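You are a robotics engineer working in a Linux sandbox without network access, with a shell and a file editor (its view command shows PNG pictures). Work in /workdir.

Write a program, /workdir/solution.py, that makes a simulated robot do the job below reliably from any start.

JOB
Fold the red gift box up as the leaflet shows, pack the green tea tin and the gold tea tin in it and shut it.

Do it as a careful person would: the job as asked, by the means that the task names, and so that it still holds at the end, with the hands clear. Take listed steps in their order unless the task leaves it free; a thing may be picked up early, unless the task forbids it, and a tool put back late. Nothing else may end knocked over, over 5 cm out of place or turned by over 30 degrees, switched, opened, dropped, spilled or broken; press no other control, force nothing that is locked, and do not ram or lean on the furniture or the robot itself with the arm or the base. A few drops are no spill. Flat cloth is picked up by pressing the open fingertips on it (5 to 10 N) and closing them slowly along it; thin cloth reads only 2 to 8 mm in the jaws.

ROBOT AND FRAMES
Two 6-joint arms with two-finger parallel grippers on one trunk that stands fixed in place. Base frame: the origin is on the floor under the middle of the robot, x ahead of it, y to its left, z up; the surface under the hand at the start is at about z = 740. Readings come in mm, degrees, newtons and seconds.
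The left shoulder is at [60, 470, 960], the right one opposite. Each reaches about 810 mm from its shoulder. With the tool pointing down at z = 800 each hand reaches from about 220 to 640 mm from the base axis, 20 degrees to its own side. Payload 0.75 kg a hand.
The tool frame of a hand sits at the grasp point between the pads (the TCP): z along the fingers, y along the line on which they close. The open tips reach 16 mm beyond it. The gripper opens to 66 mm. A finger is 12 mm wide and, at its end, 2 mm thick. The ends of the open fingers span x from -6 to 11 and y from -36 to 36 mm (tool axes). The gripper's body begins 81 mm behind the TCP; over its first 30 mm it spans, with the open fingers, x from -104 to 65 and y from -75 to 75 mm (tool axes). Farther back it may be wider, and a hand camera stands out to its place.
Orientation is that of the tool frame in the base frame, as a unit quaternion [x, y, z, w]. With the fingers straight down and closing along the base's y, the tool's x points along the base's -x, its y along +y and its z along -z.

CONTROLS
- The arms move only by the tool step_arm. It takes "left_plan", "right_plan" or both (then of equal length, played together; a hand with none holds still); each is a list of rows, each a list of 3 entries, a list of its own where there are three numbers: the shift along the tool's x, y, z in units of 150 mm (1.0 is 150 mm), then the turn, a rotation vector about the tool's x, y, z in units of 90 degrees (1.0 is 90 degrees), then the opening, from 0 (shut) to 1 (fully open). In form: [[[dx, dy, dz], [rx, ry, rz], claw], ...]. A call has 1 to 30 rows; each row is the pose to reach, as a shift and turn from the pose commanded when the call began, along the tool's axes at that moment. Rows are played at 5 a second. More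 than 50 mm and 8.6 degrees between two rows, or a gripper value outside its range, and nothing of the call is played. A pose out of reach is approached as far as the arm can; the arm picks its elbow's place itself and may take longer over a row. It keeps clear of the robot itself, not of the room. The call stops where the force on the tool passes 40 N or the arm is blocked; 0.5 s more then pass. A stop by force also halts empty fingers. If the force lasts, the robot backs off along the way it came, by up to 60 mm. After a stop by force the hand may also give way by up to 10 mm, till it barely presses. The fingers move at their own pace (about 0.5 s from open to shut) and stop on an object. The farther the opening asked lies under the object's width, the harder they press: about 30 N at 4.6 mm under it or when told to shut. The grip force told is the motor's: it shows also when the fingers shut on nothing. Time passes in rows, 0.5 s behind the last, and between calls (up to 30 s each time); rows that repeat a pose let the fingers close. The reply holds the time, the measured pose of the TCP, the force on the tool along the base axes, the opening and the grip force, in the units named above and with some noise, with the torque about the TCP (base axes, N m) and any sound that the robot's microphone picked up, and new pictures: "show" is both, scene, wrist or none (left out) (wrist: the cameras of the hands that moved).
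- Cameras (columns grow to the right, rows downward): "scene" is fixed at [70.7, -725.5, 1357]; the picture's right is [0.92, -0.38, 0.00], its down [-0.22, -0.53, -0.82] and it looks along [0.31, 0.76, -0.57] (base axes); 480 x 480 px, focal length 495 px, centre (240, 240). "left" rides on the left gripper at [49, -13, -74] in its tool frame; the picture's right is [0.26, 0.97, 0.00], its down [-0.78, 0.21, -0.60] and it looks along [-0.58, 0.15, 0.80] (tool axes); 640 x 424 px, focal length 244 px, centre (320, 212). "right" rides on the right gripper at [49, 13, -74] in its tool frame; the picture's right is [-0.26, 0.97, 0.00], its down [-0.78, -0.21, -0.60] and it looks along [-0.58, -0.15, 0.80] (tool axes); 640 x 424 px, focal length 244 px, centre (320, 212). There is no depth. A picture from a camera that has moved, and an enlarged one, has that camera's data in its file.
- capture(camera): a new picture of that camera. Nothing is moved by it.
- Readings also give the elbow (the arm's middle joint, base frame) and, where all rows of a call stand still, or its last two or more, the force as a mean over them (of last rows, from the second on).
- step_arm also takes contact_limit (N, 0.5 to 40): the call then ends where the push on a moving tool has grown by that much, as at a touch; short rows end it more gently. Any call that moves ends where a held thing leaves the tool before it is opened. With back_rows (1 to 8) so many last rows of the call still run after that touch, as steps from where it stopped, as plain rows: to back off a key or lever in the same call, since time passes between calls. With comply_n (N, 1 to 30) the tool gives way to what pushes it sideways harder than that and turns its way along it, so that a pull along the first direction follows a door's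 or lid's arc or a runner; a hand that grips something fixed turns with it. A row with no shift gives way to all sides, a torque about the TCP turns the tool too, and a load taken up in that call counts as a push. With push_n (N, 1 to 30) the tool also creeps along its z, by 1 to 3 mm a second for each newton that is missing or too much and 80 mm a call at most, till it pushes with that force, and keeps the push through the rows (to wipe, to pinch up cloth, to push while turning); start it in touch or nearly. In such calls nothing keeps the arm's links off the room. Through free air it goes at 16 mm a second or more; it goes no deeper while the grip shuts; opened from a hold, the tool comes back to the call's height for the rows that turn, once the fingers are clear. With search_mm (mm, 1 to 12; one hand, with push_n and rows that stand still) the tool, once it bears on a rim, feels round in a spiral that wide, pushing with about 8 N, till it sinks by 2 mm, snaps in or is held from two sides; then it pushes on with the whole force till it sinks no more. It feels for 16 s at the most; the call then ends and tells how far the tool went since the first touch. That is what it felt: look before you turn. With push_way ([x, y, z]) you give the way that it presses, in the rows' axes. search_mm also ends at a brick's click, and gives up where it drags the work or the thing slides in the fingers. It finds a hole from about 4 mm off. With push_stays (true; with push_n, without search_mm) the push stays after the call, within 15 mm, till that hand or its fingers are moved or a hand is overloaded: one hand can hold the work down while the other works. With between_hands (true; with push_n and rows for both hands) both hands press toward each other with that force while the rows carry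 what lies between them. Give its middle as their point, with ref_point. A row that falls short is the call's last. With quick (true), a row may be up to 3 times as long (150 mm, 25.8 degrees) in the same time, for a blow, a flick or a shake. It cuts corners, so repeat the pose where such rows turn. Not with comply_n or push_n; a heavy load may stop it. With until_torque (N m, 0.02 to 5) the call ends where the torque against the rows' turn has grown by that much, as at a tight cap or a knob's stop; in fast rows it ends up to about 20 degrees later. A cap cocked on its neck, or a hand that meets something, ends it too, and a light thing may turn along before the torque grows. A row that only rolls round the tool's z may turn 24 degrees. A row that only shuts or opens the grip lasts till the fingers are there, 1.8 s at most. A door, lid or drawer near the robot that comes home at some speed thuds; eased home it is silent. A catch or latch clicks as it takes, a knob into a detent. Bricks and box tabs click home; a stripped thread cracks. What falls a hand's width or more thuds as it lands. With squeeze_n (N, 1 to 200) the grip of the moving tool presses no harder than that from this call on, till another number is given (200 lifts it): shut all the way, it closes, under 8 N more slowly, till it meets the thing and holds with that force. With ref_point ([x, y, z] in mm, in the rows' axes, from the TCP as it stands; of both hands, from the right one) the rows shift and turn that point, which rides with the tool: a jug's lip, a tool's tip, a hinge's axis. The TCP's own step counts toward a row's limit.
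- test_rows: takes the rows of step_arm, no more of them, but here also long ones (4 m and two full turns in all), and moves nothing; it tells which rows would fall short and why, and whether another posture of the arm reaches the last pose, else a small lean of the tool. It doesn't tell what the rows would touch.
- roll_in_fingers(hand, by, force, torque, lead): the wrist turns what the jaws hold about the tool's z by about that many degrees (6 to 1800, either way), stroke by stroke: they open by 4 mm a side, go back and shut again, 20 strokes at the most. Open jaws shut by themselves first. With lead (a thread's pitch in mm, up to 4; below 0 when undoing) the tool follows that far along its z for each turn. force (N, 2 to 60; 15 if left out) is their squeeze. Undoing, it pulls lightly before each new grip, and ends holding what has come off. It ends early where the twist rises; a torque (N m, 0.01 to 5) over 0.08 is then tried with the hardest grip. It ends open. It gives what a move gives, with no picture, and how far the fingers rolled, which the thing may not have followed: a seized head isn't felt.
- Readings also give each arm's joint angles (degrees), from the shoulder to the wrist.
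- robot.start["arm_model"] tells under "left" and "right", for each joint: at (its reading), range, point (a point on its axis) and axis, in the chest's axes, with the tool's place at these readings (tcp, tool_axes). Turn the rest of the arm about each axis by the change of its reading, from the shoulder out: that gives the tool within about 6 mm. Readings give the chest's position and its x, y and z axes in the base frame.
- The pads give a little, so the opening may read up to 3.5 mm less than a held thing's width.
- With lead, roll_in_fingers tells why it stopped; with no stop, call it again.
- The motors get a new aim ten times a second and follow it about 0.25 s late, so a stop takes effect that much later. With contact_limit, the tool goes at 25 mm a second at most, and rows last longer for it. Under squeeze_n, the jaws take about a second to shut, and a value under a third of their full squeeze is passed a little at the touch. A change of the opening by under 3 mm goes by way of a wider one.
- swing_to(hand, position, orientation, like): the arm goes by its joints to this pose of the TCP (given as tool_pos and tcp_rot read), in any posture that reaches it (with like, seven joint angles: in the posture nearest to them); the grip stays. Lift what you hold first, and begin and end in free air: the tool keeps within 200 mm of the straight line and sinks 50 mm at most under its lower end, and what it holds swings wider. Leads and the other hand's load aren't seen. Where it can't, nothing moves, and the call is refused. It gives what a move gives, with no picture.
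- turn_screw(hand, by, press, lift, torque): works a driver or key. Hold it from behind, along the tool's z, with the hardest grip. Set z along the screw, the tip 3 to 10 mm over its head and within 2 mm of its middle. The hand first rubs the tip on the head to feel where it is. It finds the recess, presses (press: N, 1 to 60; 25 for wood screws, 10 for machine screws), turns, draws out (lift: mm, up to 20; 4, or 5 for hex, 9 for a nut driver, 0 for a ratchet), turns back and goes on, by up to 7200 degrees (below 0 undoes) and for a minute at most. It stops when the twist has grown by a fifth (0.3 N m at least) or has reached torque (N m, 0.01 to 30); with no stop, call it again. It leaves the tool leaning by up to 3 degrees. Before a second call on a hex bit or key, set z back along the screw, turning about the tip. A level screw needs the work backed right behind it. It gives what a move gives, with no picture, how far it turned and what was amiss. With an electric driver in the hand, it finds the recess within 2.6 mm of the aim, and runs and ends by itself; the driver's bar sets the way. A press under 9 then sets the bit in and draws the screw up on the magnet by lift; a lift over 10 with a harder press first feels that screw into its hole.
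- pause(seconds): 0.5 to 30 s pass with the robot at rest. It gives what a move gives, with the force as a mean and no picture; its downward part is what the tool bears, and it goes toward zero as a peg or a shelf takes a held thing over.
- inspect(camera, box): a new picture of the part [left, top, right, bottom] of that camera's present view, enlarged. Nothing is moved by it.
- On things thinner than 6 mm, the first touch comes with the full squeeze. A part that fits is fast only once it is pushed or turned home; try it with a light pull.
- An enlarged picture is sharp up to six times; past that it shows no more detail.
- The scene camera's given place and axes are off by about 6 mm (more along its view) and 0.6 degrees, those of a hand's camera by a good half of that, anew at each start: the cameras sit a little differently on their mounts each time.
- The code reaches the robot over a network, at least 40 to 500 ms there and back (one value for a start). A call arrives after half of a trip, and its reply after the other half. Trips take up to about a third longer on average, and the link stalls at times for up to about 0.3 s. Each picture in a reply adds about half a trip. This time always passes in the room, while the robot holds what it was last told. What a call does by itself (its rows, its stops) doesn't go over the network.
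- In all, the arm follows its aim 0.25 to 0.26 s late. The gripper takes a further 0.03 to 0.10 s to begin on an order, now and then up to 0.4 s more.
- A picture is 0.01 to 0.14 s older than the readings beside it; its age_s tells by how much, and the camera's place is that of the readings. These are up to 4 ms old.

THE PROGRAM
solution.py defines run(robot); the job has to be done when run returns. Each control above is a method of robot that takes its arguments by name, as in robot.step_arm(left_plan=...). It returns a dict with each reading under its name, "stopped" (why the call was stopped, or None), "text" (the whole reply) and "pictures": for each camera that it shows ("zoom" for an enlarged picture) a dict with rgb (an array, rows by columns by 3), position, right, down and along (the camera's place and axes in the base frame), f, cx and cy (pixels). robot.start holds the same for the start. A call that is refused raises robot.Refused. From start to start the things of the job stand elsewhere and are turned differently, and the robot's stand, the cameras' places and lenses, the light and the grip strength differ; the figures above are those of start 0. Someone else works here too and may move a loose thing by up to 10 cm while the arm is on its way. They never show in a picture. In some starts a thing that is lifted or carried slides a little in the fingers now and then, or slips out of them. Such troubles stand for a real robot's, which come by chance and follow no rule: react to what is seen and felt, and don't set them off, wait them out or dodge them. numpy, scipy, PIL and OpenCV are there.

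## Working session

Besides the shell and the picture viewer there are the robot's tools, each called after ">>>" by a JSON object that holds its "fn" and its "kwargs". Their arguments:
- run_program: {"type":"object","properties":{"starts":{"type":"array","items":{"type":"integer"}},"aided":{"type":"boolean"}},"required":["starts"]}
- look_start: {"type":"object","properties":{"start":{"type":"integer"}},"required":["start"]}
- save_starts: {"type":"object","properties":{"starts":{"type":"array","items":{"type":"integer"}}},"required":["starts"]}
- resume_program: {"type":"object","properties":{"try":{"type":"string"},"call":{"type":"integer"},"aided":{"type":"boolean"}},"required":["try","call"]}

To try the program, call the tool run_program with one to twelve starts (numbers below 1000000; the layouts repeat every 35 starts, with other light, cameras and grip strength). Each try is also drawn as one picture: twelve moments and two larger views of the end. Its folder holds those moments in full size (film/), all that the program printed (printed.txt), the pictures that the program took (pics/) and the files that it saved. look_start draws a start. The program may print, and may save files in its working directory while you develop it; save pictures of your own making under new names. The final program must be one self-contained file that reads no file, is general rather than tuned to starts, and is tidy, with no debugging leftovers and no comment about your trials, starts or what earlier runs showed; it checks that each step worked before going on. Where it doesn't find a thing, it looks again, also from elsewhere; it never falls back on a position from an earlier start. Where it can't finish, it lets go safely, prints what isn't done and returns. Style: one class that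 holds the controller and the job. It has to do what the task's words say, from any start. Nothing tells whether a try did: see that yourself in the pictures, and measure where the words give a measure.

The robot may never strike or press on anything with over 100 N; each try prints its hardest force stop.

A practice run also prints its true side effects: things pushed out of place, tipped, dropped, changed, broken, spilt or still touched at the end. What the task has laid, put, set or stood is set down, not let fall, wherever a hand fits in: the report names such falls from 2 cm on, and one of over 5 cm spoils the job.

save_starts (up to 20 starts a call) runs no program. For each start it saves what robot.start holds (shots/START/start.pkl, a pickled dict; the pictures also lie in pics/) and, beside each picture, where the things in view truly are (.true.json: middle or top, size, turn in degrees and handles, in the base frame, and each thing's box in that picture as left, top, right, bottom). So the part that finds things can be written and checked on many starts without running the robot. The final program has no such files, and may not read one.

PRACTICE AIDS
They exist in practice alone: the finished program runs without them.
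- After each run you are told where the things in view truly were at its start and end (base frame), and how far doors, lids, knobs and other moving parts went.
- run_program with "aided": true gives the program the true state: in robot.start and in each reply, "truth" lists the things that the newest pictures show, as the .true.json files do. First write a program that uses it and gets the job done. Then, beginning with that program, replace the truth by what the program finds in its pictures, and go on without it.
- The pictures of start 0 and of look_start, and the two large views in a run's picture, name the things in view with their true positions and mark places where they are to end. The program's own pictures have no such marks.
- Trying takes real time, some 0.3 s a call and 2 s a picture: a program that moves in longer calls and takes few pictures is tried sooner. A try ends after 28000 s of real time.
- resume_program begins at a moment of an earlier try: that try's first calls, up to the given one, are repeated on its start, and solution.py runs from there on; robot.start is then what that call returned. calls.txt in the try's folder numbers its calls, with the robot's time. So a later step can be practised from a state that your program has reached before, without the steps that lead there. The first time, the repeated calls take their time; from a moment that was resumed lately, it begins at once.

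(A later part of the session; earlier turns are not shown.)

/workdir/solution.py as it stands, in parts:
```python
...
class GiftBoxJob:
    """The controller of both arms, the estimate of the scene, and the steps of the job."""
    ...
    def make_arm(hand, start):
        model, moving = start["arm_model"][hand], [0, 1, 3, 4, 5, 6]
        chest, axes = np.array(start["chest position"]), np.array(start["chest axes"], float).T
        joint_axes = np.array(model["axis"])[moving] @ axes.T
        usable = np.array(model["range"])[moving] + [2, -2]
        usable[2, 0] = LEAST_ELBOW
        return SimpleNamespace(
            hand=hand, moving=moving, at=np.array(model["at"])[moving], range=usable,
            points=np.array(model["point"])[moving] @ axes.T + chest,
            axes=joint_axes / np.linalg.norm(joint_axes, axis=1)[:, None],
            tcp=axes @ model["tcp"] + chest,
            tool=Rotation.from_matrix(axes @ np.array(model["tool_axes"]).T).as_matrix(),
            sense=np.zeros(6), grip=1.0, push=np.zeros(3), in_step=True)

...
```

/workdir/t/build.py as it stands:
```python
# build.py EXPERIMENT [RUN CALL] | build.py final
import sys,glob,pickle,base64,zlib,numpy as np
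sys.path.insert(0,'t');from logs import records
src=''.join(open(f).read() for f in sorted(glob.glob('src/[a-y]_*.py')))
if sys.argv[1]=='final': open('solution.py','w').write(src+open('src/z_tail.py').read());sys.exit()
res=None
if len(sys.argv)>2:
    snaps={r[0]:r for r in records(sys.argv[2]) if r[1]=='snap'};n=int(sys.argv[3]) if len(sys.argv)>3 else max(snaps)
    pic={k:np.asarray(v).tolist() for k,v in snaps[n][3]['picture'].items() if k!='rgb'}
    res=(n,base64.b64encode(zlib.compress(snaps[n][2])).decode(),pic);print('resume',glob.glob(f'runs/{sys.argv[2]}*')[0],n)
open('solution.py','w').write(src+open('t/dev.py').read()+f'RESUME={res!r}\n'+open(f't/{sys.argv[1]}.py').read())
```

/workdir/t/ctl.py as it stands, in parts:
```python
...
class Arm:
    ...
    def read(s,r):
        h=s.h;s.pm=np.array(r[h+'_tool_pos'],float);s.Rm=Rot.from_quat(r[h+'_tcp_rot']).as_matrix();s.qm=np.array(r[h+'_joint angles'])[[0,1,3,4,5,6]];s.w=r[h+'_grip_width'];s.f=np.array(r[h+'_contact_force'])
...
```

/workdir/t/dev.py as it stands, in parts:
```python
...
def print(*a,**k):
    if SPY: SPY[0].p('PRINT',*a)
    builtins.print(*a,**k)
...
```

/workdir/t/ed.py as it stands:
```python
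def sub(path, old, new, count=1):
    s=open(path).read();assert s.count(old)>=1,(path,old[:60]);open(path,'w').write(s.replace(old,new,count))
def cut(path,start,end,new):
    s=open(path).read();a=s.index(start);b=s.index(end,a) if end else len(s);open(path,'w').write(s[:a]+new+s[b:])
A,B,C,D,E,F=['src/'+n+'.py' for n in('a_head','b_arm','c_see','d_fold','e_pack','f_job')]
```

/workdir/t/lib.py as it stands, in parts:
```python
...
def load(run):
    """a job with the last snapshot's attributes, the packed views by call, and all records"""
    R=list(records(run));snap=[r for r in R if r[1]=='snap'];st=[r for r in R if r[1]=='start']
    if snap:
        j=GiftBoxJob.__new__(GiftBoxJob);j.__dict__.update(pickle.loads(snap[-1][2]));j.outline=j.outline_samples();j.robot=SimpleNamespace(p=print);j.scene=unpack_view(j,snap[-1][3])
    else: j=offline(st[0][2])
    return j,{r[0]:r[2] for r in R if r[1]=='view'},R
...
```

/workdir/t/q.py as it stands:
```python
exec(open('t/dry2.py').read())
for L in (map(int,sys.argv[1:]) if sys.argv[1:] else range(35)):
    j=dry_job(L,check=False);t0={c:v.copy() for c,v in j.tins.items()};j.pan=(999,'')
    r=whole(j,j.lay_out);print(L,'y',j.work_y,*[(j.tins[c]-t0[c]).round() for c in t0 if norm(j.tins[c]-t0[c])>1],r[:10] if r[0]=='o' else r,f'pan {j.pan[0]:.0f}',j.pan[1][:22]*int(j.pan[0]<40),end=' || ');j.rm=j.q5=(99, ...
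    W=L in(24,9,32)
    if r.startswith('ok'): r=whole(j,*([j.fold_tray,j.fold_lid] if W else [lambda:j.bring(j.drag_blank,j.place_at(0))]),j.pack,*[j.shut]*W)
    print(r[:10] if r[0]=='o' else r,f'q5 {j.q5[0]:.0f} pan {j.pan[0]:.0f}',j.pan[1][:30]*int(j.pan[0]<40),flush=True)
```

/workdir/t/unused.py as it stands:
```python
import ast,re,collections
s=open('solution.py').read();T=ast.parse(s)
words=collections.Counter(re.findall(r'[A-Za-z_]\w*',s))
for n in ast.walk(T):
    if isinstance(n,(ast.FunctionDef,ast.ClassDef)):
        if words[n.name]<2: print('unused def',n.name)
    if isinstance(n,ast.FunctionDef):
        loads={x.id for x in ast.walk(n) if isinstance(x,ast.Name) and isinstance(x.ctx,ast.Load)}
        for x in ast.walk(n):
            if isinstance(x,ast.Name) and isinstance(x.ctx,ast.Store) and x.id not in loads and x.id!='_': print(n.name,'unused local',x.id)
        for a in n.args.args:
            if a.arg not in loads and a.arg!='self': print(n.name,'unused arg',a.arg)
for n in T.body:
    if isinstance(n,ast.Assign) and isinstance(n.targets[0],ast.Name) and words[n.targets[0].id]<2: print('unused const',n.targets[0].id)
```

>>> {"fn": "run_program", "kwargs": {"starts": [15,164], "aided": true}}

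```text
start 15: the program ran to its end; ended at 39 s after 21 calls; force stops 0; side effects: none; picture: runs/073_start15/film.png
truly, at the start (base frame, mm): red gift box middle [380.0, 175.0, 741.0], turned -179.0 degrees; green tea tin middle [327.0, 466.0, 750.0], turned -126.0 degrees; red gift box inside top [380.0, 173.0, 743.0], turned -179.0 degrees; gold tea tin middle [426.0, -259.0, 750.0], turned 144.0 degrees; red gift box inner wall middle [377.0, 343.0, 741.0], turned to -0.0 degrees (shut 90.0, open 0.0); red gift box wall top middle [378.0, 313.0, 741.0], turned to -0.0 degrees (shut 90.0, open 0.0); red gift box right lid wing middle [280.0, -41.0, 741.0], turned to 0.0 degrees (shut 90.0, open 0.0); red gift box front wall middle [378.0, 283.0, 741.0], turned to -0.0 degrees (shut 90.0, open 0.0); red gift box right back ear middle [268.0, 66.0, 741.0], turned to 0.0 degrees (shut 90.0, open 0.0); red gift box lid middle [383.0, -36.0, 741.0], turned to 0.0 degrees (shut 90.0, open 0.0); red gift box back wall middle [381.0, 67.0, 741.0], turned to -0.0 degrees (shut 90.0, open 0.0); red gift box right front ear middle [265.0, 281.0, 741.0], turned to -0.0 degrees (shut 90.0, open 0.0); red gift box left front ear middle [491.0, 284.0, 741.0], turned to -0.0 degrees (shut 90.0, open 0.0); red gift box lid flap middle [384.0, -135.0, 741.0], turned to 0.0 degrees (shut 90.0, open 0.0); red gift box right side middle [266.0, 173.0, 741.0], turned to -0.0 degrees (shut 90.0, open 0.0); red gift box left lid wing middle [485.0, -38.0, 741.0], turned to 0.0 degrees (shut 90.0, open 0.0)
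truly, at the end (base frame, mm): red gift box middle [380.0, 175.0, 741.0], turned -179.0 degrees; green tea tin middle [327.0, 466.0, 750.0], turned -126.0 degrees; red gift box inside top [380.0, 173.0, 743.0], turned -179.0 degrees; gold tea tin middle [426.0, -259.0, 750.0], turned 144.0 degrees; dotted back panel middle [420.0, -420.0, 812.0], turned 0.0 degrees; red gift box inner wall middle [377.0, 343.0, 741.0], turned to -0.0 degrees (shut 90.0, open 0.0); red gift box wall top middle [378.0, 313.0, 741.0], turned to -0.0 degrees (shut 90.0, open 0.0); red gift box front wall middle [378.0, 283.0, 741.0], turned to -0.0 degrees (shut 90.0, open 0.0); red gift box right front ear middle [265.0, 281.0, 741.0], turned to -0.0 degrees (shut 90.0, open 0.0); orange ticket middle [365.0, -490.0, 766.0], turned -90.0 degrees; purple ticket middle [445.0, -490.0, 766.0], turned -90.0 degrees; red gift box right side middle [266.0, 173.0, 741.0], turned to -0.0 degrees (shut 90.0, open 0.0); red gift box left front ear middle [491.0, 284.0, 741.0], turned to -0.0 degrees (shut 90.0, open 0.0); front sign middle [285.0, -525.0, 764.0], turned -90.0 degrees; red gift box lid flap middle [384.0, -135.0, 741.0], turned to 0.0 degrees (shut 90.0, open 0.0); green ticket middle [365.0, -560.0, 766.0], turned -90.0 degrees
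truly, parts that move: red gift box inner wall turns from 90 (shut) to 0 (open) degrees: -0 at the start, -0 to -0 on the way, -0 at the end; red gift box wall top turns from 90 (shut) to 0 (open) degrees: -0 at the start, -0 to -0 on the way, -0 at the end; red gift box right lid wing turns from 90 (shut) to 0 (open) degrees: 0 at the start, 0 to 0 on the way, 0 at the end; red gift box front wall turns from 90 (shut) to 0 (open) degrees: -0 at the start, -0 to -0 on the way, -0 at the end; red gift box right back ear turns from 90 (shut) to 0 (open) degrees: 0 at the start, 0 to 0 on the way, 0 at the end; red gift box lid turns from 90 (shut) to 0 (open) degrees: 0 at the start, 0 to 0 on the way, 0 at the end; red gift box back wall turns from 90 (shut) to 0 (open) degrees: -0 at the start, -0 to -0 on the way, -0 at the end; red gift box right front ear turns from 90 (shut) to 0 (open) degrees: -0 at the start, -0 to -0 on the way, -0 at the end

start 164: the program ran to its end; ended at 40 s after 21 calls; force stops 0; side effects: none; picture: runs/073_start164/film.png
truly, at the start (base frame, mm): red gift box middle [512.0, 201.0, 741.0], turned 178.0 degrees; green tea tin middle [434.0, 468.0, 750.0], turned 15.0 degrees; gold tea tin middle [358.0, -303.0, 750.0], turned 85.0 degrees; red gift box right lid wing middle [402.0, -10.0, 741.0], turned to 0.0 degrees (shut 90.0, open 0.0); red gift box right back ear middle [395.0, 97.0, 741.0], turned to 0.0 degrees (shut 90.0, open 0.0); red gift box lid middle [505.0, -10.0, 741.0], turned to 0.0 degrees (shut 90.0, open 0.0); red gift box lid flap middle [502.0, -109.0, 741.0], turned to 0.0 degrees (shut 90.0, open 0.0); red gift box right front ear middle [402.0, 312.0, 741.0], turned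 to -0.0 degrees (shut 90.0, open 0.0); red gift box back wall middle [508.0, 93.0, 741.0], turned to -0.0 degrees (shut 90.0, open 0.0); red gift box right side middle [398.0, 204.0, 741.0], turned to -0.0 degrees (shut 90.0, open 0.0); red gift box inner wall middle [517.0, 368.0, 741.0], turned to -0.0 degrees (shut 90.0, open 0.0); red gift box wall top middle [516.0, 339.0, 741.0], turned to -0.0 degrees (shut 90.0, open 0.0); red gift box front wall middle [515.0, 309.0, 741.0], turned to -0.0 degrees (shut 90.0, open 0.0); red gift box left lid wing middle [607.0, -17.0, 741.0], turned to 0.0 degrees (shut 90.0, open 0.0); red gift box left back ear middle [621.0, 90.0, 741.0], turned to 0.0 degrees (shut 90.0, open 0.0); red gift box left front ear middle [628.0, 305.0, 741.0], turned to -0.0 degrees (shut 90.0, open 0.0)
truly, at the end (base frame, mm): red gift box middle [512.0, 201.0, 741.0], turned 178.0 degrees; green tea tin middle [434.0, 468.0, 750.0], turned 15.0 degrees; red gift box inside top [511.0, 199.0, 743.0], turned 178.0 degrees; gold tea tin middle [358.0, -303.0, 750.0], turned 85.0 degrees; dotted back panel middle [470.0, -420.0, 812.0], turned 0.0 degrees; red gift box right front ear middle [402.0, 312.0, 741.0], turned to -0.0 degrees (shut 90.0, open 0.0); orange ticket middle [415.0, -490.0, 766.0], turned -90.0 degrees; red gift box right side middle [398.0, 204.0, 741.0], turned to -0.0 degrees (shut 90.0, open 0.0); front sign middle [335.0, -525.0, 764.0], turned -90.0 degrees; red gift box wall top middle [516.0, 339.0, 741.0], turned to -0.0 degrees (shut 90.0, open 0.0); red gift box front wall middle [515.0, 309.0, 741.0], turned to -0.0 degrees (shut 90.0, open 0.0); red gift box inner wall middle [517.0, 368.0, 741.0], turned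 to -0.0 degrees (shut 90.0, open 0.0); purple ticket middle [495.0, -490.0, 766.0], turned -90.0 degrees; green ticket middle [415.0, -560.0, 766.0], turned -90.0 degrees; red gift box right back ear middle [395.0, 97.0, 741.0], turned to 0.0 degrees (shut 90.0, open 0.0); pink ticket middle [495.0, -560.0, 766.0], turned -90.0 degrees
truly, parts that move: red gift box right lid wing turns from 90 (shut) to 0 (open) degrees: 0 at the start, 0 to 0 on the way, 0 at the end; red gift box right back ear turns from 90 (shut) to 0 (open) degrees: 0 at the start, 0 to 0 on the way, 0 at the end; red gift box lid turns from 90 (shut) to 0 (open) degrees: 0 at the start, 0 to 0 on the way, 0 at the end; red gift box lid flap turns from 90 (shut) to 0 (open) degrees: 0 at the start, 0 to 0 on the way, 0 at the end; red gift box right front ear turns from 90 (shut) to 0 (open) degrees: -0 at the start, -0 to -0 on the way, -0 at the end; red gift box back wall turns from 90 (shut) to 0 (open) degrees: -0 at the start, -0 to -0 on the way, -0 at the end; red gift box right side turns from 90 (shut) to 0 (open) degrees: -0 at the start, -0 to -0 on the way, -0 at the end; red gift box inner wall turns from 90 (shut) to 0 (open) degrees: -0 at the start, -0 to -0 on the way, -0 at the end
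```

```bash
cd /workdir && cut -c1-170 runs/073*/out.txt; python3 - <<'E'
exec(open('t/ed.py').read())
sub(B,"hand=hand, moving=moving,","moving=moving,")
E
grep -n "\.hand\b" t/dry*.py t/dev.py t/q.py | head -3; python3 t/build.py final; awk 'length>120' solution.py; python3 t/unused.py | grep -v attempt; python3 -c "
import pickle,importlib.util,types
s=importlib.util.spec_from_file_location('s','solution.py');m=importlib.util.module_from_spec(s);s.loader.exec_module(m)
m.GiftBoxJob(types.SimpleNamespace(start=pickle.load(open('shots/164/start.pkl','rb'))));print('init ok')"; rm -rf old/src_074; cp -r src old/src_074
```

```text
[0] share 0.8964716 [384. 176. 180.]
[3] share 0.89412916 [384. 176. 180.]
[6] share 0.89412206 [384. 176. 180.]
[18] share 0.06632331 [330. 458.  60.]
[18]    TIN green [327.0, 466.0, 750.0] -126.0 0 err None TIN MISS
[18]    TIN gold [426.0, -259.0, 750.0] 144.0 0 err [ 0.  -1.  -0.5] 
[21]    TIN green [327.0, 466.0, 750.0] -126.0 0 err [4.5 0.  0.2] 
[21]    T [380.0, 175.0, -179.0, 0]  | err [ 1.3 -1.7 -0.4] 
[21]    offsets [ 0.3  0.1 -0.4  0.5 -0.5 -3.4] [-0.4  0.2 -0.1  0.4  0.3  0.6] table end 603.0
[21] {'gold': array([ 426. , -260. ,  143.5]), 'green': array([331.5, 466. ,  54.2])}
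[21] SNAP end t=38
[21] cpu 9.182920655
[0] share 0.5553007 [528. 236. 180.]
[3] share 0.6321277 [522. 206. 174.]
[6] share 0.665045 [528. 224. 180.]
[18] share 0.47129524 [432. 470.  10.]
[18]    TIN green [434.0, 468.0, 750.0] 15.0 0 err [-4.  -0.2  0. ] 
[18]    TIN gold [358.0, -303.0, 750.0] 85.0 0 err None TIN MISS
[21]    TIN gold [358.0, -303.0, 750.0] 85.0 0 err [-0.5 -2.  -0.2] 
[21]    T [512.0, 201.0, 178.0, 0]  | err [-4.  -1.5  0.1] 
[21]    offsets [-0.1  0.2 -0.4  0.7  1.6  1.2] [ 1.1  0.4 -0.1 -3.5  0.6 -2.2] table end 603.0
[21] {'green': array([430. , 467.8,  15. ]), 'gold': array([ 357.5, -305. ,   84.8])}
[21] SNAP end t=38
[21] cpu 9.347627956
unused def __init__
init ok
```

>>> {"fn": "run_program", "kwargs": {"starts": [2124,2132,2115,2100,2114,2126,2107,2117,2128,2101,2102,2122]}}

```text
start 2124: the program ran to its end; ended at 830 s after 317 calls; force stops 0; side effects: none; picture: runs/074_start2124/film.png
truly, at the start (base frame, mm): red gift box middle [512.0, 201.0, 741.0], turned 178.0 degrees; green tea tin middle [434.0, 468.0, 750.0], turned 15.0 degrees; red gift box inside top [511.0, 199.0, 743.0], turned 178.0 degrees; gold tea tin middle [358.0, -303.0, 750.0], turned 85.0 degrees; red gift box right lid wing middle [402.0, -10.0, 741.0], turned to 0.0 degrees (shut 90.0, open 0.0); red gift box right back ear middle [395.0, 97.0, 741.0], turned to 0.0 degrees (shut 90.0, open 0.0); red gift box right front ear middle [402.0, 312.0, 741.0], turned to -0.0 degrees (shut 90.0, open 0.0); red gift box front wall middle [515.0, 309.0, 741.0], turned to -0.0 degrees (shut 90.0, open 0.0); red gift box wall top middle [516.0, 339.0, 741.0], turned to -0.0 degrees (shut 90.0, open 0.0); red gift box right side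 middle [398.0, 204.0, 741.0], turned to -0.0 degrees (shut 90.0, open 0.0); red gift box inner wall middle [517.0, 368.0, 741.0], turned to -0.0 degrees (shut 90.0, open 0.0); red gift box lid middle [505.0, -10.0, 741.0], turned to 0.0 degrees (shut 90.0, open 0.0); red gift box lid flap middle [502.0, -109.0, 741.0], turned to 0.0 degrees (shut 90.0, open 0.0); red gift box back wall middle [508.0, 93.0, 741.0], turned to -0.0 degrees (shut 90.0, open 0.0); red gift box left front ear middle [628.0, 305.0, 741.0], turned to -0.0 degrees (shut 90.0, open 0.0); red gift box left side middle [625.0, 197.0, 741.0], turned to -0.0 degrees (shut 90.0, open 0.0)
truly, at the end (base frame, mm): red gift box wall top middle [408.0, 79.0, 795.0], turned to 82.0 degrees (shut 90.0, open 0.0); dotted back panel middle [470.0, -420.0, 812.0], turned 0.0 degrees; red gift box front wall middle [408.0, 82.0, 768.0], turned to 89.5 degrees (shut 90.0, open 0.0); red gift box inner wall middle [408.0, 75.0, 769.0], turned to 97.2 degrees (shut 90.0, open 0.0); red gift box lid flap middle [408.0, 71.0, 766.0], turned to 85.1 degrees (shut 90.0, open 0.0); red gift box lid middle [409.0, -6.0, 791.0], turned to 94.7 degrees (shut 90.0, open 0.0); red gift box left lid wing middle [488.0, -3.0, 771.0], turned to 99.0 degrees (shut 90.0, open 0.0); red gift box left side middle [495.0, 2.0, 768.0], turned to 90.8 degrees (shut 90.0, open 0.0); red gift box right lid wing middle [330.0, -5.0, 771.0], turned to 97.5 degrees (shut 90.0, open 0.0); red gift box right side middle [322.0, -1.0, 768.0], turned to 89.8 degrees (shut 90.0, open 0.0); red gift box back wall middle [410.0, -82.0, 768.0], turned to 87.8 degrees (shut 90.0, open 0.0); red gift box right back ear middle [353.0, -79.0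, 768.0], turned to 89.5 degrees (shut 90.0, open 0.0); gift box leaflet middle [755.0, 17.0, 873.0], turned -93.0 degrees
truly, parts that move: red gift box right lid wing turns from 90 (shut) to 0 (open) degrees: 0 at the start, 0 to 172 on the way, 97.5 at the end; red gift box right back ear turns from 90 (shut) to 0 (open) degrees: 0 at the start, -58.2 to 162.1 on the way, 89.5 at the end; red gift box right front ear turns from 90 (shut) to 0 (open) degrees: -0 at the start, -54.6 to 162.3 on the way, 89.6 at the end; red gift box front wall turns from 90 (shut) to 0 (open) degrees: -0 at the start, -0 to 90.5 on the way, 89.5 at the end; red gift box wall top turns from 90 (shut) to 0 (open) degrees: -0 at the start, -0 to 97.3 on the way, 82 at the end; red gift box right side turns from 90 (shut) to 0 (open) degrees: -0 at the start, -0 to 154.6 on the way, 89.8 at the end; red gift box inner wall turns from 90 (shut) to 0 (open) degrees: -0 at the start, -0 to 99.9 on the way, 97.2 at the end; red gift box lid turns from 90 (shut) to 0 (open) degrees: 0 at the start, -0.2 to 94.7 on the way, 94.7 at the end
The box is folded, packed and shut.

start 2132: the program ran to its end; ended at 907 s after 342 calls; force stops 0; side effects: none; picture: runs/074_start2132/film.png
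truly, at the start (base frame, mm): red gift box middle [318.0, -75.0, 741.0], turned 143.0 degrees; green tea tin middle [326.0, 264.0, 750.0], turned 48.0 degrees; red gift box inside top [317.0, -77.0, 743.0], turned 143.0 degrees; gold tea tin middle [324.0, -498.0, 750.0], turned 46.0 degrees; red gift box left lid wing middle [272.0, -309.0, 741.0], turned to 0.0 degrees (shut 90.0, open 0.0); dotted back panel middle [370.0, -620.0, 812.0], turned 0.0 degrees; red gift box left back ear middle [345.0, -229.0, 741.0], turned to 0.0 degrees (shut 90.0, open 0.0); red gift box right front ear middle [291.0, 78.0, 741.0], turned to -0.0 degrees (shut 90.0, open 0.0); red gift box left side middle [409.0, -143.0, 741.0], turned to -0.0 degrees (shut 90.0, open 0.0); red gift box lid middle [192.0, -245.0, 741.0], turned to -0.0 degrees (shut 90.0, open 0.0); red gift box right side middle [227.0, -8.0, 741.0], turned to -0.0 degrees (shut 90.0, open 0.0); red gift box front wall middle [382.0, 12.0, 741.0], turned to -0.0 degrees (shut 90.0, open 0.0); red gift box back wall middle [253.0, -162.0, 741.0], turned to -0.0 degrees (shut 90.0, open 0.0); red gift box wall top middle [400.0, 36.0, 741.0], turned to -0.0 degrees (shut 90.0, open 0.0); upright middle [505.0, -695.0, 829.0], turned -90.0 degrees; red gift box lid flap middle [133.0, -324.0, 741.0], turned to 0.0 degrees (shut 90.0, open 0.0)
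truly, at the end (base frame, mm): red gift box wall top middle [399.0, 82.0, 795.0], turned to 80.8 degrees (shut 90.0, open 0.0); red gift box front wall middle [399.0, 85.0, 768.0], turned to 89.5 degrees (shut 90.0, open 0.0); red gift box inner wall middle [399.0, 78.0, 769.0], turned to 98.4 degrees (shut 90.0, open 0.0); red gift box lid flap middle [399.0, 73.0, 766.0], turned to 85.1 degrees (shut 90.0, open 0.0); red gift box lid middle [397.0, -4.0, 791.0], turned to 94.7 degrees (shut 90.0, open 0.0); red gift box right lid wing middle [318.0, 0.0, 771.0], turned to 98.1 degrees (shut 90.0, open 0.0); red gift box right side middle [311.0, 5.0, 768.0], turned to 90.3 degrees (shut 90.0, open 0.0); red gift box left lid wing middle [476.0, -3.0, 771.0], turned to 98.6 degrees (shut 90.0, open 0.0); red gift box left side middle [483.0, 1.0, 768.0], turned to 90.8 degrees (shut 90.0, open 0.0); red gift box back wall middle [395.0, -79.0, 768.0], turned to 87.8 degrees (shut 90.0, open 0.0); red gift box right back ear middle [338.0, -74.0, 768.0], turned to 89.5 degrees (shut 90.0, open 0.0); gift box leaflet middle [641.0, 3.0, 873.0], turned -92.0 degrees; dotted back panel middle [370.0, -620.0, 812.0], turned 0.0 degrees; purple ticket middle [395.0, -690.0, 766.0], turned -90.0 degrees
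truly, parts that move: red gift box left lid wing turns from 90 (shut) to 0 (open) degrees: 0 at the start, 0 to 172 on the way, 98.6 at the end; red gift box left back ear turns from 90 (shut) to 0 (open) degrees: 0 at the start, -56.7 to 161.4 on the way, 89.5 at the end; red gift box right front ear turns from 90 (shut) to 0 (open) degrees: -0 at the start, -54.6 to 161.6 on the way, 89.6 at the end; red gift box left side turns from 90 (shut) to 0 (open) degrees: -0 at the start, -0 to 154.2 on the way, 90.8 at the end; red gift box lid turns from 90 (shut) to 0 (open) degrees: -0 at the start, -0.2 to 94.7 on the way, 94.7 at the end; red gift box right side turns from 90 (shut) to 0 (open) degrees: -0 at the start, -0 to 154.9 on the way, 90.3 at the end; red gift box front wall turns from 90 (shut) to 0 (open) degrees: -0 at the start, -0.1 to 90.5 on the way, 89.5 at the end; red gift box back wall turns from 90 (shut) to 0 (open) degrees: -0 at the start, -0.9 to 90.5 on the way, 87.8 at the end
The box is folded, packed and shut.

start 2115: the program ran to its end; ended at 915 s after 323 calls; force stops 0; side effects: none; picture: runs/074_start2115/film.png
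truly, at the start (base frame, mm): red gift box middle [380.0, 175.0, 741.0], turned -179.0 degrees; green tea tin middle [327.0, 466.0, 750.0], turned -126.0 degrees; red gift box inside top [380.0, 173.0, 743.0], turned -179.0 degrees; gold tea tin middle [426.0, -259.0, 750.0], turned 144.0 degrees; red gift box lid middle [383.0, -36.0, 741.0], turned to 0.0 degrees (shut 90.0, open 0.0); red gift box back wall middle [381.0, 67.0, 741.0], turned to -0.0 degrees (shut 90.0, open 0.0); red gift box right lid wing middle [280.0, -41.0, 741.0], turned to 0.0 degrees (shut 90.0, open 0.0); red gift box right back ear middle [268.0, 66.0, 741.0], turned to 0.0 degrees (shut 90.0, open 0.0); red gift box lid flap middle [384.0, -135.0, 741.0], turned to 0.0 degrees (shut 90.0, open 0.0); red gift box left lid wing middle [485.0, -38.0, 741.0], turned to 0.0 degrees (shut 90.0, open 0.0); red gift box left back ear middle [494.0, 69.0, 741.0], turned to 0.0 degrees (shut 90.0, open 0.0); red gift box right side middle [266.0, 173.0, 741.0], turned to -0.0 degrees (shut 90.0, open 0.0); red gift box inner wall middle [377.0, 343.0, 741.0], turned to -0.0 degrees (shut 90.0, open 0.0); red gift box wall top middle [378.0, 313.0, 741.0], turned to -0.0 degrees (shut 90.0, open 0.0); red gift box left side middle [493.0, 177.0, 741.0], turned to -0.0 degrees (shut 90.0, open 0.0); red gift box front wall middle [378.0, 283.0, 741.0], turned to -0.0 degrees (shut 90.0, open 0.0)
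truly, at the end (base frame, mm): red gift box wall top middle [405.0, 80.0, 795.0], turned to 79.9 degrees (shut 90.0, open 0.0); dotted back panel middle [420.0, -420.0, 812.0], turned 0.0 degrees; red gift box front wall middle [405.0, 83.0, 768.0], turned to 89.6 degrees (shut 90.0, open 0.0); red gift box inner wall middle [405.0, 76.0, 770.0], turned to 99.3 degrees (shut 90.0, open 0.0); red gift box lid flap middle [405.0, 72.0, 766.0], turned to 85.1 degrees (shut 90.0, open 0.0); red gift box lid middle [405.0, -5.0, 791.0], turned to 94.7 degrees (shut 90.0, open 0.0); red gift box left lid wing middle [484.0, -2.0, 771.0], turned to 98.2 degrees (shut 90.0, open 0.0); red gift box left side middle [491.0, 2.0, 768.0], turned to 90.6 degrees (shut 90.0, open 0.0); red gift box right lid wing middle [326.0, -4.0, 771.0], turned to 98.5 degrees (shut 90.0, open 0.0); red gift box right side middle [319.0, 1.0, 768.0], turned to 90.1 degrees (shut 90.0, open 0.0); red gift box back wall middle [406.0, -81.0, 768.0], turned to 87.8 degrees (shut 90.0, open 0.0); upright middle [555.0, -495.0, 829.0], turned -90.0 degrees; front sign middle [285.0, -525.0, 764.0], turned -90.0 degrees; green ticket middle [365.0, -560.0, 766.0], turned -90.0 degrees; gift box leaflet middle [697.0, 84.0, 873.0], turned -90.0 degrees; upright middle [555.0, -555.0, 829.0], turned -90.0 degrees
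truly, parts that move: red gift box lid turns from 90 (shut) to 0 (open) degrees: 0 at the start, -0.2 to 94.7 on the way, 94.7 at the end; red gift box back wall turns from 90 (shut) to 0 (open) degrees: -0 at the start, -0.1 to 90.5 on the way, 87.8 at the end; red gift box right lid wing turns from 90 (shut) to 0 (open) degrees: 0 at the start, 0 to 172 on the way, 98.5 at the end; red gift box right back ear turns from 90 (shut) to 0 (open) degrees: 0 at the start, -58.8 to 161.6 on the way, 89.5 at the end; red gift box lid flap turns from 90 (shut) to 0 (open) degrees: 0 at the start, 0 to 118.7 on the way, 85.1 at the end; red gift box left lid wing turns from 90 (shut) to 0 (open) degrees: 0 at the start, 0 to 172 on the way, 98.2 at the end; red gift box left back ear turns from 90 (shut) to 0 (open) degrees: 0 at the start, -56.1 to 162.8 on the way, 89.5 at the end; red gift box right side turns from 90 (shut) to 0 (open) degrees: -0 at the start, -0 to 154.8 on the way, 90.1 at the end
The box is folded, packed and shut.

start 2100: the program ran to its end; ended at 777 s after 305 calls; force stops 0; side effects: none; picture: runs/074_start2100/film.png
truly, at the start (base frame, mm): red gift box middle [465.0, 137.0, 741.0], turned 146.0 degrees; green tea tin middle [336.0, 382.0, 750.0], turned -30.0 degrees; red gift box inside top [464.0, 135.0, 743.0], turned 146.0 degrees; gold tea tin middle [461.0, -327.0, 750.0], turned 148.0 degrees; red gift box right front ear middle [432.0, 289.0, 741.0], turned to -0.0 degrees (shut 90.0, open 0.0); red gift box lid middle [346.0, -38.0, 741.0], turned to 0.0 degrees (shut 90.0, open 0.0); red gift box right lid wing middle [259.0, 17.0, 741.0], turned to 0.0 degrees (shut 90.0, open 0.0); red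 gift box lid flap middle [291.0, -119.0, 741.0], turned to 0.0 degrees (shut 90.0, open 0.0); red gift box wall top middle [542.0, 251.0, 741.0], turned to -0.0 degrees (shut 90.0, open 0.0); red gift box front wall middle [526.0, 226.0, 741.0], turned to -0.0 degrees (shut 90.0, open 0.0); red gift box inner wall middle [559.0, 275.0, 741.0], turned to -0.0 degrees (shut 90.0, open 0.0); red gift box right side middle [371.0, 200.0, 741.0], turned to -0.0 degrees (shut 90.0, open 0.0); red gift box back wall middle [404.0, 47.0, 741.0], turned to -0.0 degrees (shut 90.0, open 0.0); red gift box right back ear middle [311.0, 111.0, 741.0], turned to 0.0 degrees (shut 90.0, open 0.0); red gift box left lid wing middle [429.0, -98.0, 741.0], turned to 0.0 degrees (shut 90.0, open 0.0); red gift box left back ear middle [498.0, -16.0, 741.0], turned to 0.0 degrees (shut 90.0, open 0.0)
truly, at the end (base frame, mm): red gift box wall top middle [407.0, 81.0, 795.0], turned to 81.3 degrees (shut 90.0, open 0.0); red gift box front wall middle [407.0, 85.0, 768.0], turned to 89.5 degrees (shut 90.0, open 0.0); red gift box inner wall middle [407.0, 78.0, 769.0], turned to 97.9 degrees (shut 90.0, open 0.0); red gift box lid flap middle [407.0, 73.0, 766.0], turned to 85.1 degrees (shut 90.0, open 0.0); dotted back panel middle [470.0, -470.0, 812.0], turned 0.0 degrees; red gift box lid middle [405.0, -4.0, 791.0], turned to 94.7 degrees (shut 90.0, open 0.0); red gift box right lid wing middle [326.0, 0.0, 771.0], turned to 97.8 degrees (shut 90.0, open 0.0); red gift box right side middle [319.0, 5.0, 768.0], turned to 90.8 degrees (shut 90.0, open 0.0); red gift box left lid wing middle [484.0, -4.0, 771.0], turned to 98.4 degrees (shut 90.0, open 0.0); red gift box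 left side middle [491.0, 1.0, 768.0], turned to 90.6 degrees (shut 90.0, open 0.0); red gift box back wall middle [403.0, -80.0, 768.0], turned to 87.8 degrees (shut 90.0, open 0.0); gift box leaflet middle [735.0, 4.0, 873.0], turned -95.0 degrees
truly, parts that move: red gift box right front ear turns from 90 (shut) to 0 (open) degrees: -0 at the start, -55.1 to 160.4 on the way, 89.6 at the end; red gift box lid turns from 90 (shut) to 0 (open) degrees: 0 at the start, -0.2 to 94.7 on the way, 94.7 at the end; red gift box right lid wing turns from 90 (shut) to 0 (open) degrees: 0 at the start, 0 to 172 on the way, 97.8 at the end; red gift box lid flap turns from 90 (shut) to 0 (open) degrees: 0 at the start, 0 to 118.6 on the way, 85.1 at the end; red gift box wall top turns from 90 (shut) to 0 (open) degrees: -0 at the start, -0 to 97.7 on the way, 81.3 at the end; red gift box front wall turns from 90 (shut) to 0 (open) degrees: -0 at the start, -0 to 90.5 on the way, 89.5 at the end; red gift box inner wall turns from 90 (shut) to 0 (open) degrees: -0 at the start, -0 to 100.1 on the way, 97.9 at the end; red gift box right side turns from 90 (shut) to 0 (open) degrees: -0 at the start, -0 to 154.9 on the way, 90.8 at the end
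The box is folded, packed and shut.

start 2114: the program ran to its end; ended at 790 s after 300 calls; force stops 0; side effects: none; picture: runs/074_start2114/film.png
truly, at the start (base frame, mm): red gift box middle [382.0, 48.0, 741.0], turned -168.0 degrees; green tea tin middle [331.0, 370.0, 750.0], turned -143.0 degrees; red gift box inside top [383.0, 46.0, 743.0], turned -168.0 degrees; gold tea tin middle [451.0, -376.0, 750.0], turned 7.0 degrees; red gift box right back ear middle [294.0, -81.0, 741.0], turned to 0.0 degrees (shut 90.0, open 0.0); red gift box back wall middle [405.0, -58.0, 741.0], turned to -0.0 degrees (shut 90.0, open 0.0); red gift box right lid wing middle [326.0, -183.0, 741.0], turned to 0.0 degrees (shut 90.0, open 0.0); red gift box lid middle [426.0, -159.0, 741.0], turned to 0.0 degrees (shut 90.0, open 0.0); red gift box wall top middle [354.0, 183.0, 741.0], turned to -0.0 degrees (shut 90.0, open 0.0); red gift box front wall middle [360.0, 154.0, 741.0], turned to -0.0 degrees (shut 90.0, open 0.0); red gift box inner wall middle [348.0, 212.0, 741.0], turned to -0.0 degrees (shut 90.0, open 0.0); red gift box right side middle [272.0, 24.0, 741.0], turned to -0.0 degrees (shut 90.0, open 0.0); red gift box left front ear middle [471.0, 176.0, 741.0], turned to -0.0 degrees (shut 90.0, open 0.0); red gift box right front ear middle [249.0, 130.0, 741.0], turned to -0.0 degrees (shut 90.0, open 0.0); red gift box left back ear middle [515.0, -34.0, 741.0], turned to 0.0 degrees (shut 90.0, open 0.0); red gift box left lid wing middle [527.0, -141.0, 741.0], turned to 0.0 degrees (shut 90.0, open 0.0)
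truly, at the end (base frame, mm): red gift box wall top middle [404.0, 80.0, 795.0], turned to 80.7 degrees (shut 90.0, open 0.0); red gift box front wall middle [404.0, 83.0, 768.0], turned to 89.6 degrees (shut 90.0, open 0.0); red gift box inner wall middle [404.0, 76.0, 769.0], turned to 98.4 degrees (shut 90.0, open 0.0); red gift box lid flap middle [404.0, 72.0, 766.0], turned to 85.1 degrees (shut 90.0, open 0.0); red gift box lid middle [405.0, -5.0, 791.0], turned to 94.7 degrees (shut 90.0, open 0.0); red gift box right lid wing middle [325.0, -3.0, 771.0], turned to 97.9 degrees (shut 90.0, open 0.0); red gift box left lid wing middle [484.0, -3.0, 771.0], turned to 98.3 degrees (shut 90.0, open 0.0); red gift box right side middle [319.0, 1.0, 768.0], turned to 91.2 degrees (shut 90.0, open 0.0); red gift box left side middle [491.0, 2.0, 768.0], turned to 91.2 degrees (shut 90.0, open 0.0); dotted back panel middle [420.0, -520.0, 812.0], turned 0.0 degrees; red gift box back wall middle [405.0, -81.0, 768.0], turned to 87.8 degrees (shut 90.0, open 0.0); upright middle [555.0, -595.0, 829.0], turned -90.0 degrees; gift box leaflet middle [689.0, -69.0, 873.0], turned -86.0 degrees; front sign middle [285.0, -625.0, 764.0], turned -90.0 degrees; pink ticket middle [445.0, -660.0, 766.0], turned -90.0 degrees; green ticket middle [365.0, -660.0, 766.0], turned -90.0 degrees
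truly, parts that move: red gift box right back ear turns from 90 (shut) to 0 (open) degrees: 0 at the start, -58.8 to 162.4 on the way, 89.5 at the end; red gift box back wall turns from 90 (shut) to 0 (open) degrees: -0 at the start, -0.7 to 90.5 on the way, 87.8 at the end; red gift box right lid wing turns from 90 (shut) to 0 (open) degrees: 0 at the start, 0 to 172 on the way, 97.9 at the end; red gift box lid turns from 90 (shut) to 0 (open) degrees: 0 at the start, -0.2 to 94.7 on the way, 94.7 at the end; red gift box wall top turns from 90 (shut) to 0 (open) degrees: -0 at the start, -0 to 97.8 on the way, 80.7 at the end; red gift box front wall turns from 90 (shut) to 0 (open) degrees: -0 at the start, -0.1 to 90.5 on the way, 89.6 at the end; red gift box inner wall turns from 90 (shut) to 0 (open) degrees: -0 at the start, -0 to 100.3 on the way, 98.4 at the end; red gift box right side turns from 90 (shut) to 0 (open) degrees: -0 at the start, -0 to 154.8 on the way, 91.2 at the end
The box is folded, packed and shut.

start 2126: the program ran to its end; ended at 859 s after 335 calls; force stops 0; side effects: none; picture: runs/074_start2126/film.png
truly, at the start (base frame, mm): red gift box middle [425.0, 115.0, 741.0], turned -165.0 degrees; green tea tin middle [341.0, 361.0, 750.0], turned -159.0 degrees; red gift box inside top [425.0, 113.0, 743.0], turned -165.0 degrees; gold tea tin middle [579.0, -324.0, 750.0], turned 162.0 degrees; red gift box right back ear middle [344.0, -19.0, 741.0], turned to 0.0 degrees (shut 90.0, open 0.0); red gift box right lid wing middle [383.0, -119.0, 741.0], turned to 0.0 degrees (shut 90.0, open 0.0); red gift box inner wall middle [381.0, 276.0, 741.0], turned to -0.0 degrees (shut 90.0, open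 0.0); red gift box left front ear middle [506.0, 248.0, 741.0], turned to -0.0 degrees (shut 90.0, open 0.0); red gift box wall top middle [388.0, 248.0, 741.0], turned to -0.0 degrees (shut 90.0, open 0.0); red gift box front wall middle [396.0, 219.0, 741.0], turned to -0.0 degrees (shut 90.0, open 0.0); red gift box back wall middle [453.0, 10.0, 741.0], turned to -0.0 degrees (shut 90.0, open 0.0); red gift box lid middle [481.0, -89.0, 741.0], turned to 0.0 degrees (shut 90.0, open 0.0); red gift box right side middle [316.0, 85.0, 741.0], turned to -0.0 degrees (shut 90.0, open 0.0); red gift box lid flap middle [506.0, -184.0, 741.0], turned to 0.0 degrees (shut 90.0, open 0.0); red gift box left side middle [534.0, 145.0, 741.0], turned to -0.0 degrees (shut 90.0, open 0.0); red gift box right front ear middle [287.0, 189.0, 741.0], turned to -0.0 degrees (shut 90.0, open 0.0)
truly, at the end (base frame, mm): red gift box middle [405.0, -3.0, 741.0], turned -180.0 degrees; red gift box wall top middle [405.0, 76.0, 795.0], turned to 81.7 degrees (shut 90.0, open 0.0); red gift box front wall middle [405.0, 79.0, 768.0], turned to 89.5 degrees (shut 90.0, open 0.0); red gift box inner wall middle [405.0, 72.0, 769.0], turned to 97.4 degrees (shut 90.0, open 0.0); red gift box lid flap middle [405.0, 67.0, 766.0], turned to 85.1 degrees (shut 90.0, open 0.0); red gift box lid middle [405.0, -10.0, 791.0], turned to 94.7 degrees (shut 90.0, open 0.0); red gift box left lid wing middle [484.0, -7.0, 771.0], turned to 97.7 degrees (shut 90.0, open 0.0); red gift box left side middle [491.0, -3.0, 768.0], turned to 90.5 degrees (shut 90.0, open 0.0); red gift box right lid wing middle [326.0, -7.0, 771.0], turned to 97.5 degrees (shut 90.0, open 0.0); red gift box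 right side middle [318.0, -3.0, 768.0], turned to 89.8 degrees (shut 90.0, open 0.0); dotted back panel middle [470.0, -520.0, 812.0], turned 0.0 degrees; red gift box back wall middle [405.0, -85.0, 768.0], turned to 87.8 degrees (shut 90.0, open 0.0); red gift box right back ear middle [348.0, -81.0, 768.0], turned to 89.5 degrees (shut 90.0, open 0.0); gift box leaflet middle [735.0, 26.0, 873.0], turned -94.0 degrees; upright middle [605.0, -595.0, 829.0], turned -90.0 degrees; upright middle [605.0, -655.0, 829.0], turned -90.0 degrees
truly, parts that move: red gift box right back ear turns from 90 (shut) to 0 (open) degrees: 0 at the start, -57.3 to 162.7 on the way, 89.5 at the end; red gift box right lid wing turns from 90 (shut) to 0 (open) degrees: 0 at the start, 0 to 172 on the way, 97.5 at the end; red gift box inner wall turns from 90 (shut) to 0 (open) degrees: -0 at the start, -0 to 100 on the way, 97.4 at the end; red gift box left front ear turns from 90 (shut) to 0 (open) degrees: -0 at the start, -51.8 to 161.9 on the way, 89.6 at the end; red gift box wall top turns from 90 (shut) to 0 (open) degrees: -0 at the start, -0 to 97.8 on the way, 81.7 at the end; red gift box front wall turns from 90 (shut) to 0 (open) degrees: -0 at the start, -0 to 90.5 on the way, 89.5 at the end; red gift box back wall turns from 90 (shut) to 0 (open) degrees: -0 at the start, -1 to 90.5 on the way, 87.8 at the end; red gift box lid turns from 90 (shut) to 0 (open) degrees: 0 at the start, -0.2 to 94.7 on the way, 94.7 at the end
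Trouble while trying to pack the gold tin: a move was stopped.
The box is folded, packed and shut.

start 2107: the program ran to its end; ended at 812 s after 311 calls; force stops 0; side effects: none; picture: runs/074_start2107/film.png
truly, at the start (base frame, mm): red gift box middle [382.0, 0.0, 741.0], turned -5.0 degrees; green tea tin middle [356.0, 403.0, 750.0], turned 21.0 degrees; red gift box inside top [382.0, 2.0, 743.0], turned -5.0 degrees; gold tea tin middle [442.0, -328.0, 750.0], turned -161.0 degrees; red gift box front wall middle [372.0, -108.0, 741.0], turned to -0.0 degrees (shut 90.0, open 0.0); red gift box wall top middle [370.0, -137.0, 741.0], turned to -0.0 degrees (shut 90.0, open 0.0); red gift box inner wall middle [367.0, -167.0, 741.0], turned to -0.0 degrees (shut 90.0, open 0.0); red gift box left front ear middle [260.0, -97.0, 741.0], turned to -0.0 degrees (shut 90.0, open 0.0); red gift box left side middle [269.0, 10.0, 741.0], turned to -0.0 degrees (shut 90.0, open 0.0); red gift box right front ear middle [485.0, -117.0, 741.0], turned to -0.0 degrees (shut 90.0, open 0.0); red gift box lid middle [400.0, 211.0, 741.0], turned to 0.0 degrees (shut 90.0, open 0.0); red gift box left lid wing middle [298.0, 223.0, 741.0], turned to 0.0 degrees (shut 90.0, open 0.0); red gift box lid flap middle [408.0, 309.0, 741.0], turned to 0.0 degrees (shut 90.0, open 0.0); red gift box back wall middle [391.0, 108.0, 741.0], turned to -0.0 degrees (shut 90.0, open 0.0); red gift box right side middle [494.0, -9.0, 741.0], turned to -0.0 degrees (shut 90.0, open 0.0); red gift box left back ear middle [278.0, 117.0, 741.0], turned to 0.0 degrees (shut 90.0, open 0.0)
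truly, at the end (base frame, mm): red gift box middle [400.0, -2.0, 741.0], turned -1.0 degrees; red gift box wall top middle [399.0, -80.0, 795.0], turned to 81.4 degrees (shut 90.0, open 0.0); red gift box front wall middle [399.0, -84.0, 768.0], turned to 89.5 degrees (shut 90.0, open 0.0); red gift box inner wall middle [399.0, -77.0, 769.0], turned to 97.7 degrees (shut 90.0, open 0.0); red gift box lid flap middle [399.0, -72.0, 766.0], turned to 85.1 degrees (shut 90.0, open 0.0); red gift box lid middle [400.0, 5.0, 791.0], turned to 94.7 degrees (shut 90.0, open 0.0); red gift box right lid wing middle [479.0, 2.0, 771.0], turned to 97.5 degrees (shut 90.0, open 0.0); red gift box left lid wing middle [321.0, 4.0, 771.0], turned to 98.1 degrees (shut 90.0, open 0.0); red gift box right side middle [487.0, -3.0, 768.0], turned to 89.8 degrees (shut 90.0, open 0.0); red gift box left side middle [314.0, -1.0, 768.0], turned to 90.8 degrees (shut 90.0, open 0.0); red gift box back wall middle [401.0, 81.0, 768.0], turned to 87.8 degrees (shut 90.0, open 0.0); dotted back panel middle [470.0, -470.0, 812.0], turned 0.0 degrees; gift box leaflet middle [696.0, -29.0, 873.0], turned -99.0 degrees; front sign middle [335.0, -575.0, 764.0], turned -90.0 degrees; upright middle [605.0, -545.0, 829.0], turned -90.0 degrees
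truly, parts that move: red gift box front wall turns from 90 (shut) to 0 (open) degrees: -0 at the start, -0.1 to 90.5 on the way, 89.5 at the end; red gift box wall top turns from 90 (shut) to 0 (open) degrees: -0 at the start, -0 to 97.5 on the way, 81.4 at the end; red gift box inner wall turns from 90 (shut) to 0 (open) degrees: -0 at the start, -0 to 100.1 on the way, 97.7 at the end; red gift box left front ear turns from 90 (shut) to 0 (open) degrees: -0 at the start, -55 to 160.3 on the way, 89.6 at the end; red gift box left side turns from 90 (shut) to 0 (open) degrees: -0 at the start, -0 to 154 on the way, 90.8 at the end; red gift box right front ear turns from 90 (shut) to 0 (open) degrees: -0 at the start, -51.5 to 166.1 on the way, 89.6 at the end; red gift box lid turns from 90 (shut) to 0 (open) degrees: 0 at the start, -0.2 to 94.7 on the way, 94.7 at the end; red gift box left lid wing turns from 90 (shut) to 0 (open) degrees: 0 at the start, 0 to 172 on the way, 98.1 at the end
The box is folded, packed and shut.

start 2117: the program ran to its end; ended at 808 s after 311 calls; force stops 0; side effects: none; picture: runs/074_start2117/film.png
truly, at the start (base frame, mm): red gift box middle [421.0, 61.0, 741.0], turned -176.0 degrees; green tea tin middle [358.0, 330.0, 750.0], turned 93.0 degrees; red gift box inside top [421.0, 60.0, 743.0], turned -176.0 degrees; gold tea tin middle [437.0, -423.0, 750.0], turned -29.0 degrees; red gift box right lid wing middle [333.0, -160.0, 741.0], turned to 0.0 degrees (shut 90.0, open 0.0); red gift box right back ear middle [315.0, -54.0, 741.0], turned to 0.0 degrees (shut 90.0, open 0.0); red gift box lid middle [435.0, -150.0, 741.0], turned to 0.0 degrees (shut 90.0, open 0.0); red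 gift box back wall middle [428.0, -47.0, 741.0], turned to -0.0 degrees (shut 90.0, open 0.0); red gift box lid flap middle [442.0, -248.0, 741.0], turned to 0.0 degrees (shut 90.0, open 0.0); red gift box right side middle [308.0, 54.0, 741.0], turned to -0.0 degrees (shut 90.0, open 0.0); red gift box right front ear middle [301.0, 161.0, 741.0], turned to -0.0 degrees (shut 90.0, open 0.0); red gift box left lid wing middle [537.0, -146.0, 741.0], turned to 0.0 degrees (shut 90.0, open 0.0); red gift box left back ear middle [541.0, -38.0, 741.0], turned to 0.0 degrees (shut 90.0, open 0.0); red gift box front wall middle [414.0, 169.0, 741.0], turned to -0.0 degrees (shut 90.0, open 0.0); red gift box wall top middle [412.0, 199.0, 741.0], turned to -0.0 degrees (shut 90.0, open 0.0); red gift box inner wall middle [410.0, 229.0, 741.0], turned to -0.0 degrees (shut 90.0, open 0.0)
truly, at the end (base frame, mm): red gift box middle [404.0, 1.0, 741.0], turned -179.0 degrees; red gift box wall top middle [402.0, 80.0, 795.0], turned to 81.7 degrees (shut 90.0, open 0.0); red gift box front wall middle [402.0, 83.0, 768.0], turned to 89.5 degrees (shut 90.0, open 0.0); red gift box inner wall middle [402.0, 76.0, 769.0], turned to 97.4 degrees (shut 90.0, open 0.0); red gift box lid flap middle [402.0, 71.0, 766.0], turned to 85.1 degrees (shut 90.0, open 0.0); red gift box lid middle [404.0, -6.0, 791.0], turned to 94.7 degrees (shut 90.0, open 0.0); red gift box left lid wing middle [483.0, -2.0, 771.0], turned to 98.3 degrees (shut 90.0, open 0.0); red gift box left side middle [490.0, 3.0, 768.0], turned to 91.0 degrees (shut 90.0, open 0.0); red gift box right lid wing middle [325.0, -5.0, 771.0], turned to 98.2 degrees (shut 90.0, open 0.0); red gift box right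 side middle [318.0, -1.0, 768.0], turned to 90.4 degrees (shut 90.0, open 0.0); red gift box back wall middle [406.0, -81.0, 768.0], turned to 87.8 degrees (shut 90.0, open 0.0); dotted back panel middle [470.0, -570.0, 812.0], turned 0.0 degrees; gift box leaflet middle [758.0, 64.0, 873.0], turned -88.0 degrees; front sign middle [335.0, -675.0, 764.0], turned -90.0 degrees; upright middle [605.0, -645.0, 829.0], turned -90.0 degrees
truly, parts that move: red gift box right lid wing turns from 90 (shut) to 0 (open) degrees: 0 at the start, 0 to 172 on the way, 98.2 at the end; red gift box right back ear turns from 90 (shut) to 0 (open) degrees: 0 at the start, -57.8 to 161.1 on the way, 89.5 at the end; red gift box lid turns from 90 (shut) to 0 (open) degrees: 0 at the start, -0.2 to 94.7 on the way, 94.7 at the end; red gift box back wall turns from 90 (shut) to 0 (open) degrees: -0 at the start, -0.8 to 90.5 on the way, 87.8 at the end; red gift box lid flap turns from 90 (shut) to 0 (open) degrees: 0 at the start, 0 to 118.4 on the way, 85.1 at the end; red gift box right side turns from 90 (shut) to 0 (open) degrees: -0 at the start, -0 to 154.5 on the way, 90.4 at the end; red gift box right front ear turns from 90 (shut) to 0 (open) degrees: -0 at the start, -53.8 to 161.9 on the way, 89.6 at the end; red gift box left lid wing turns from 90 (shut) to 0 (open) degrees: 0 at the start, 0 to 172 on the way, 98.3 at the end
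The box is folded, packed and shut.

start 2128: the program ran to its end; ended at 820 s after 289 calls; force stops 0; side effects: none; picture: runs/074_start2128/film.png
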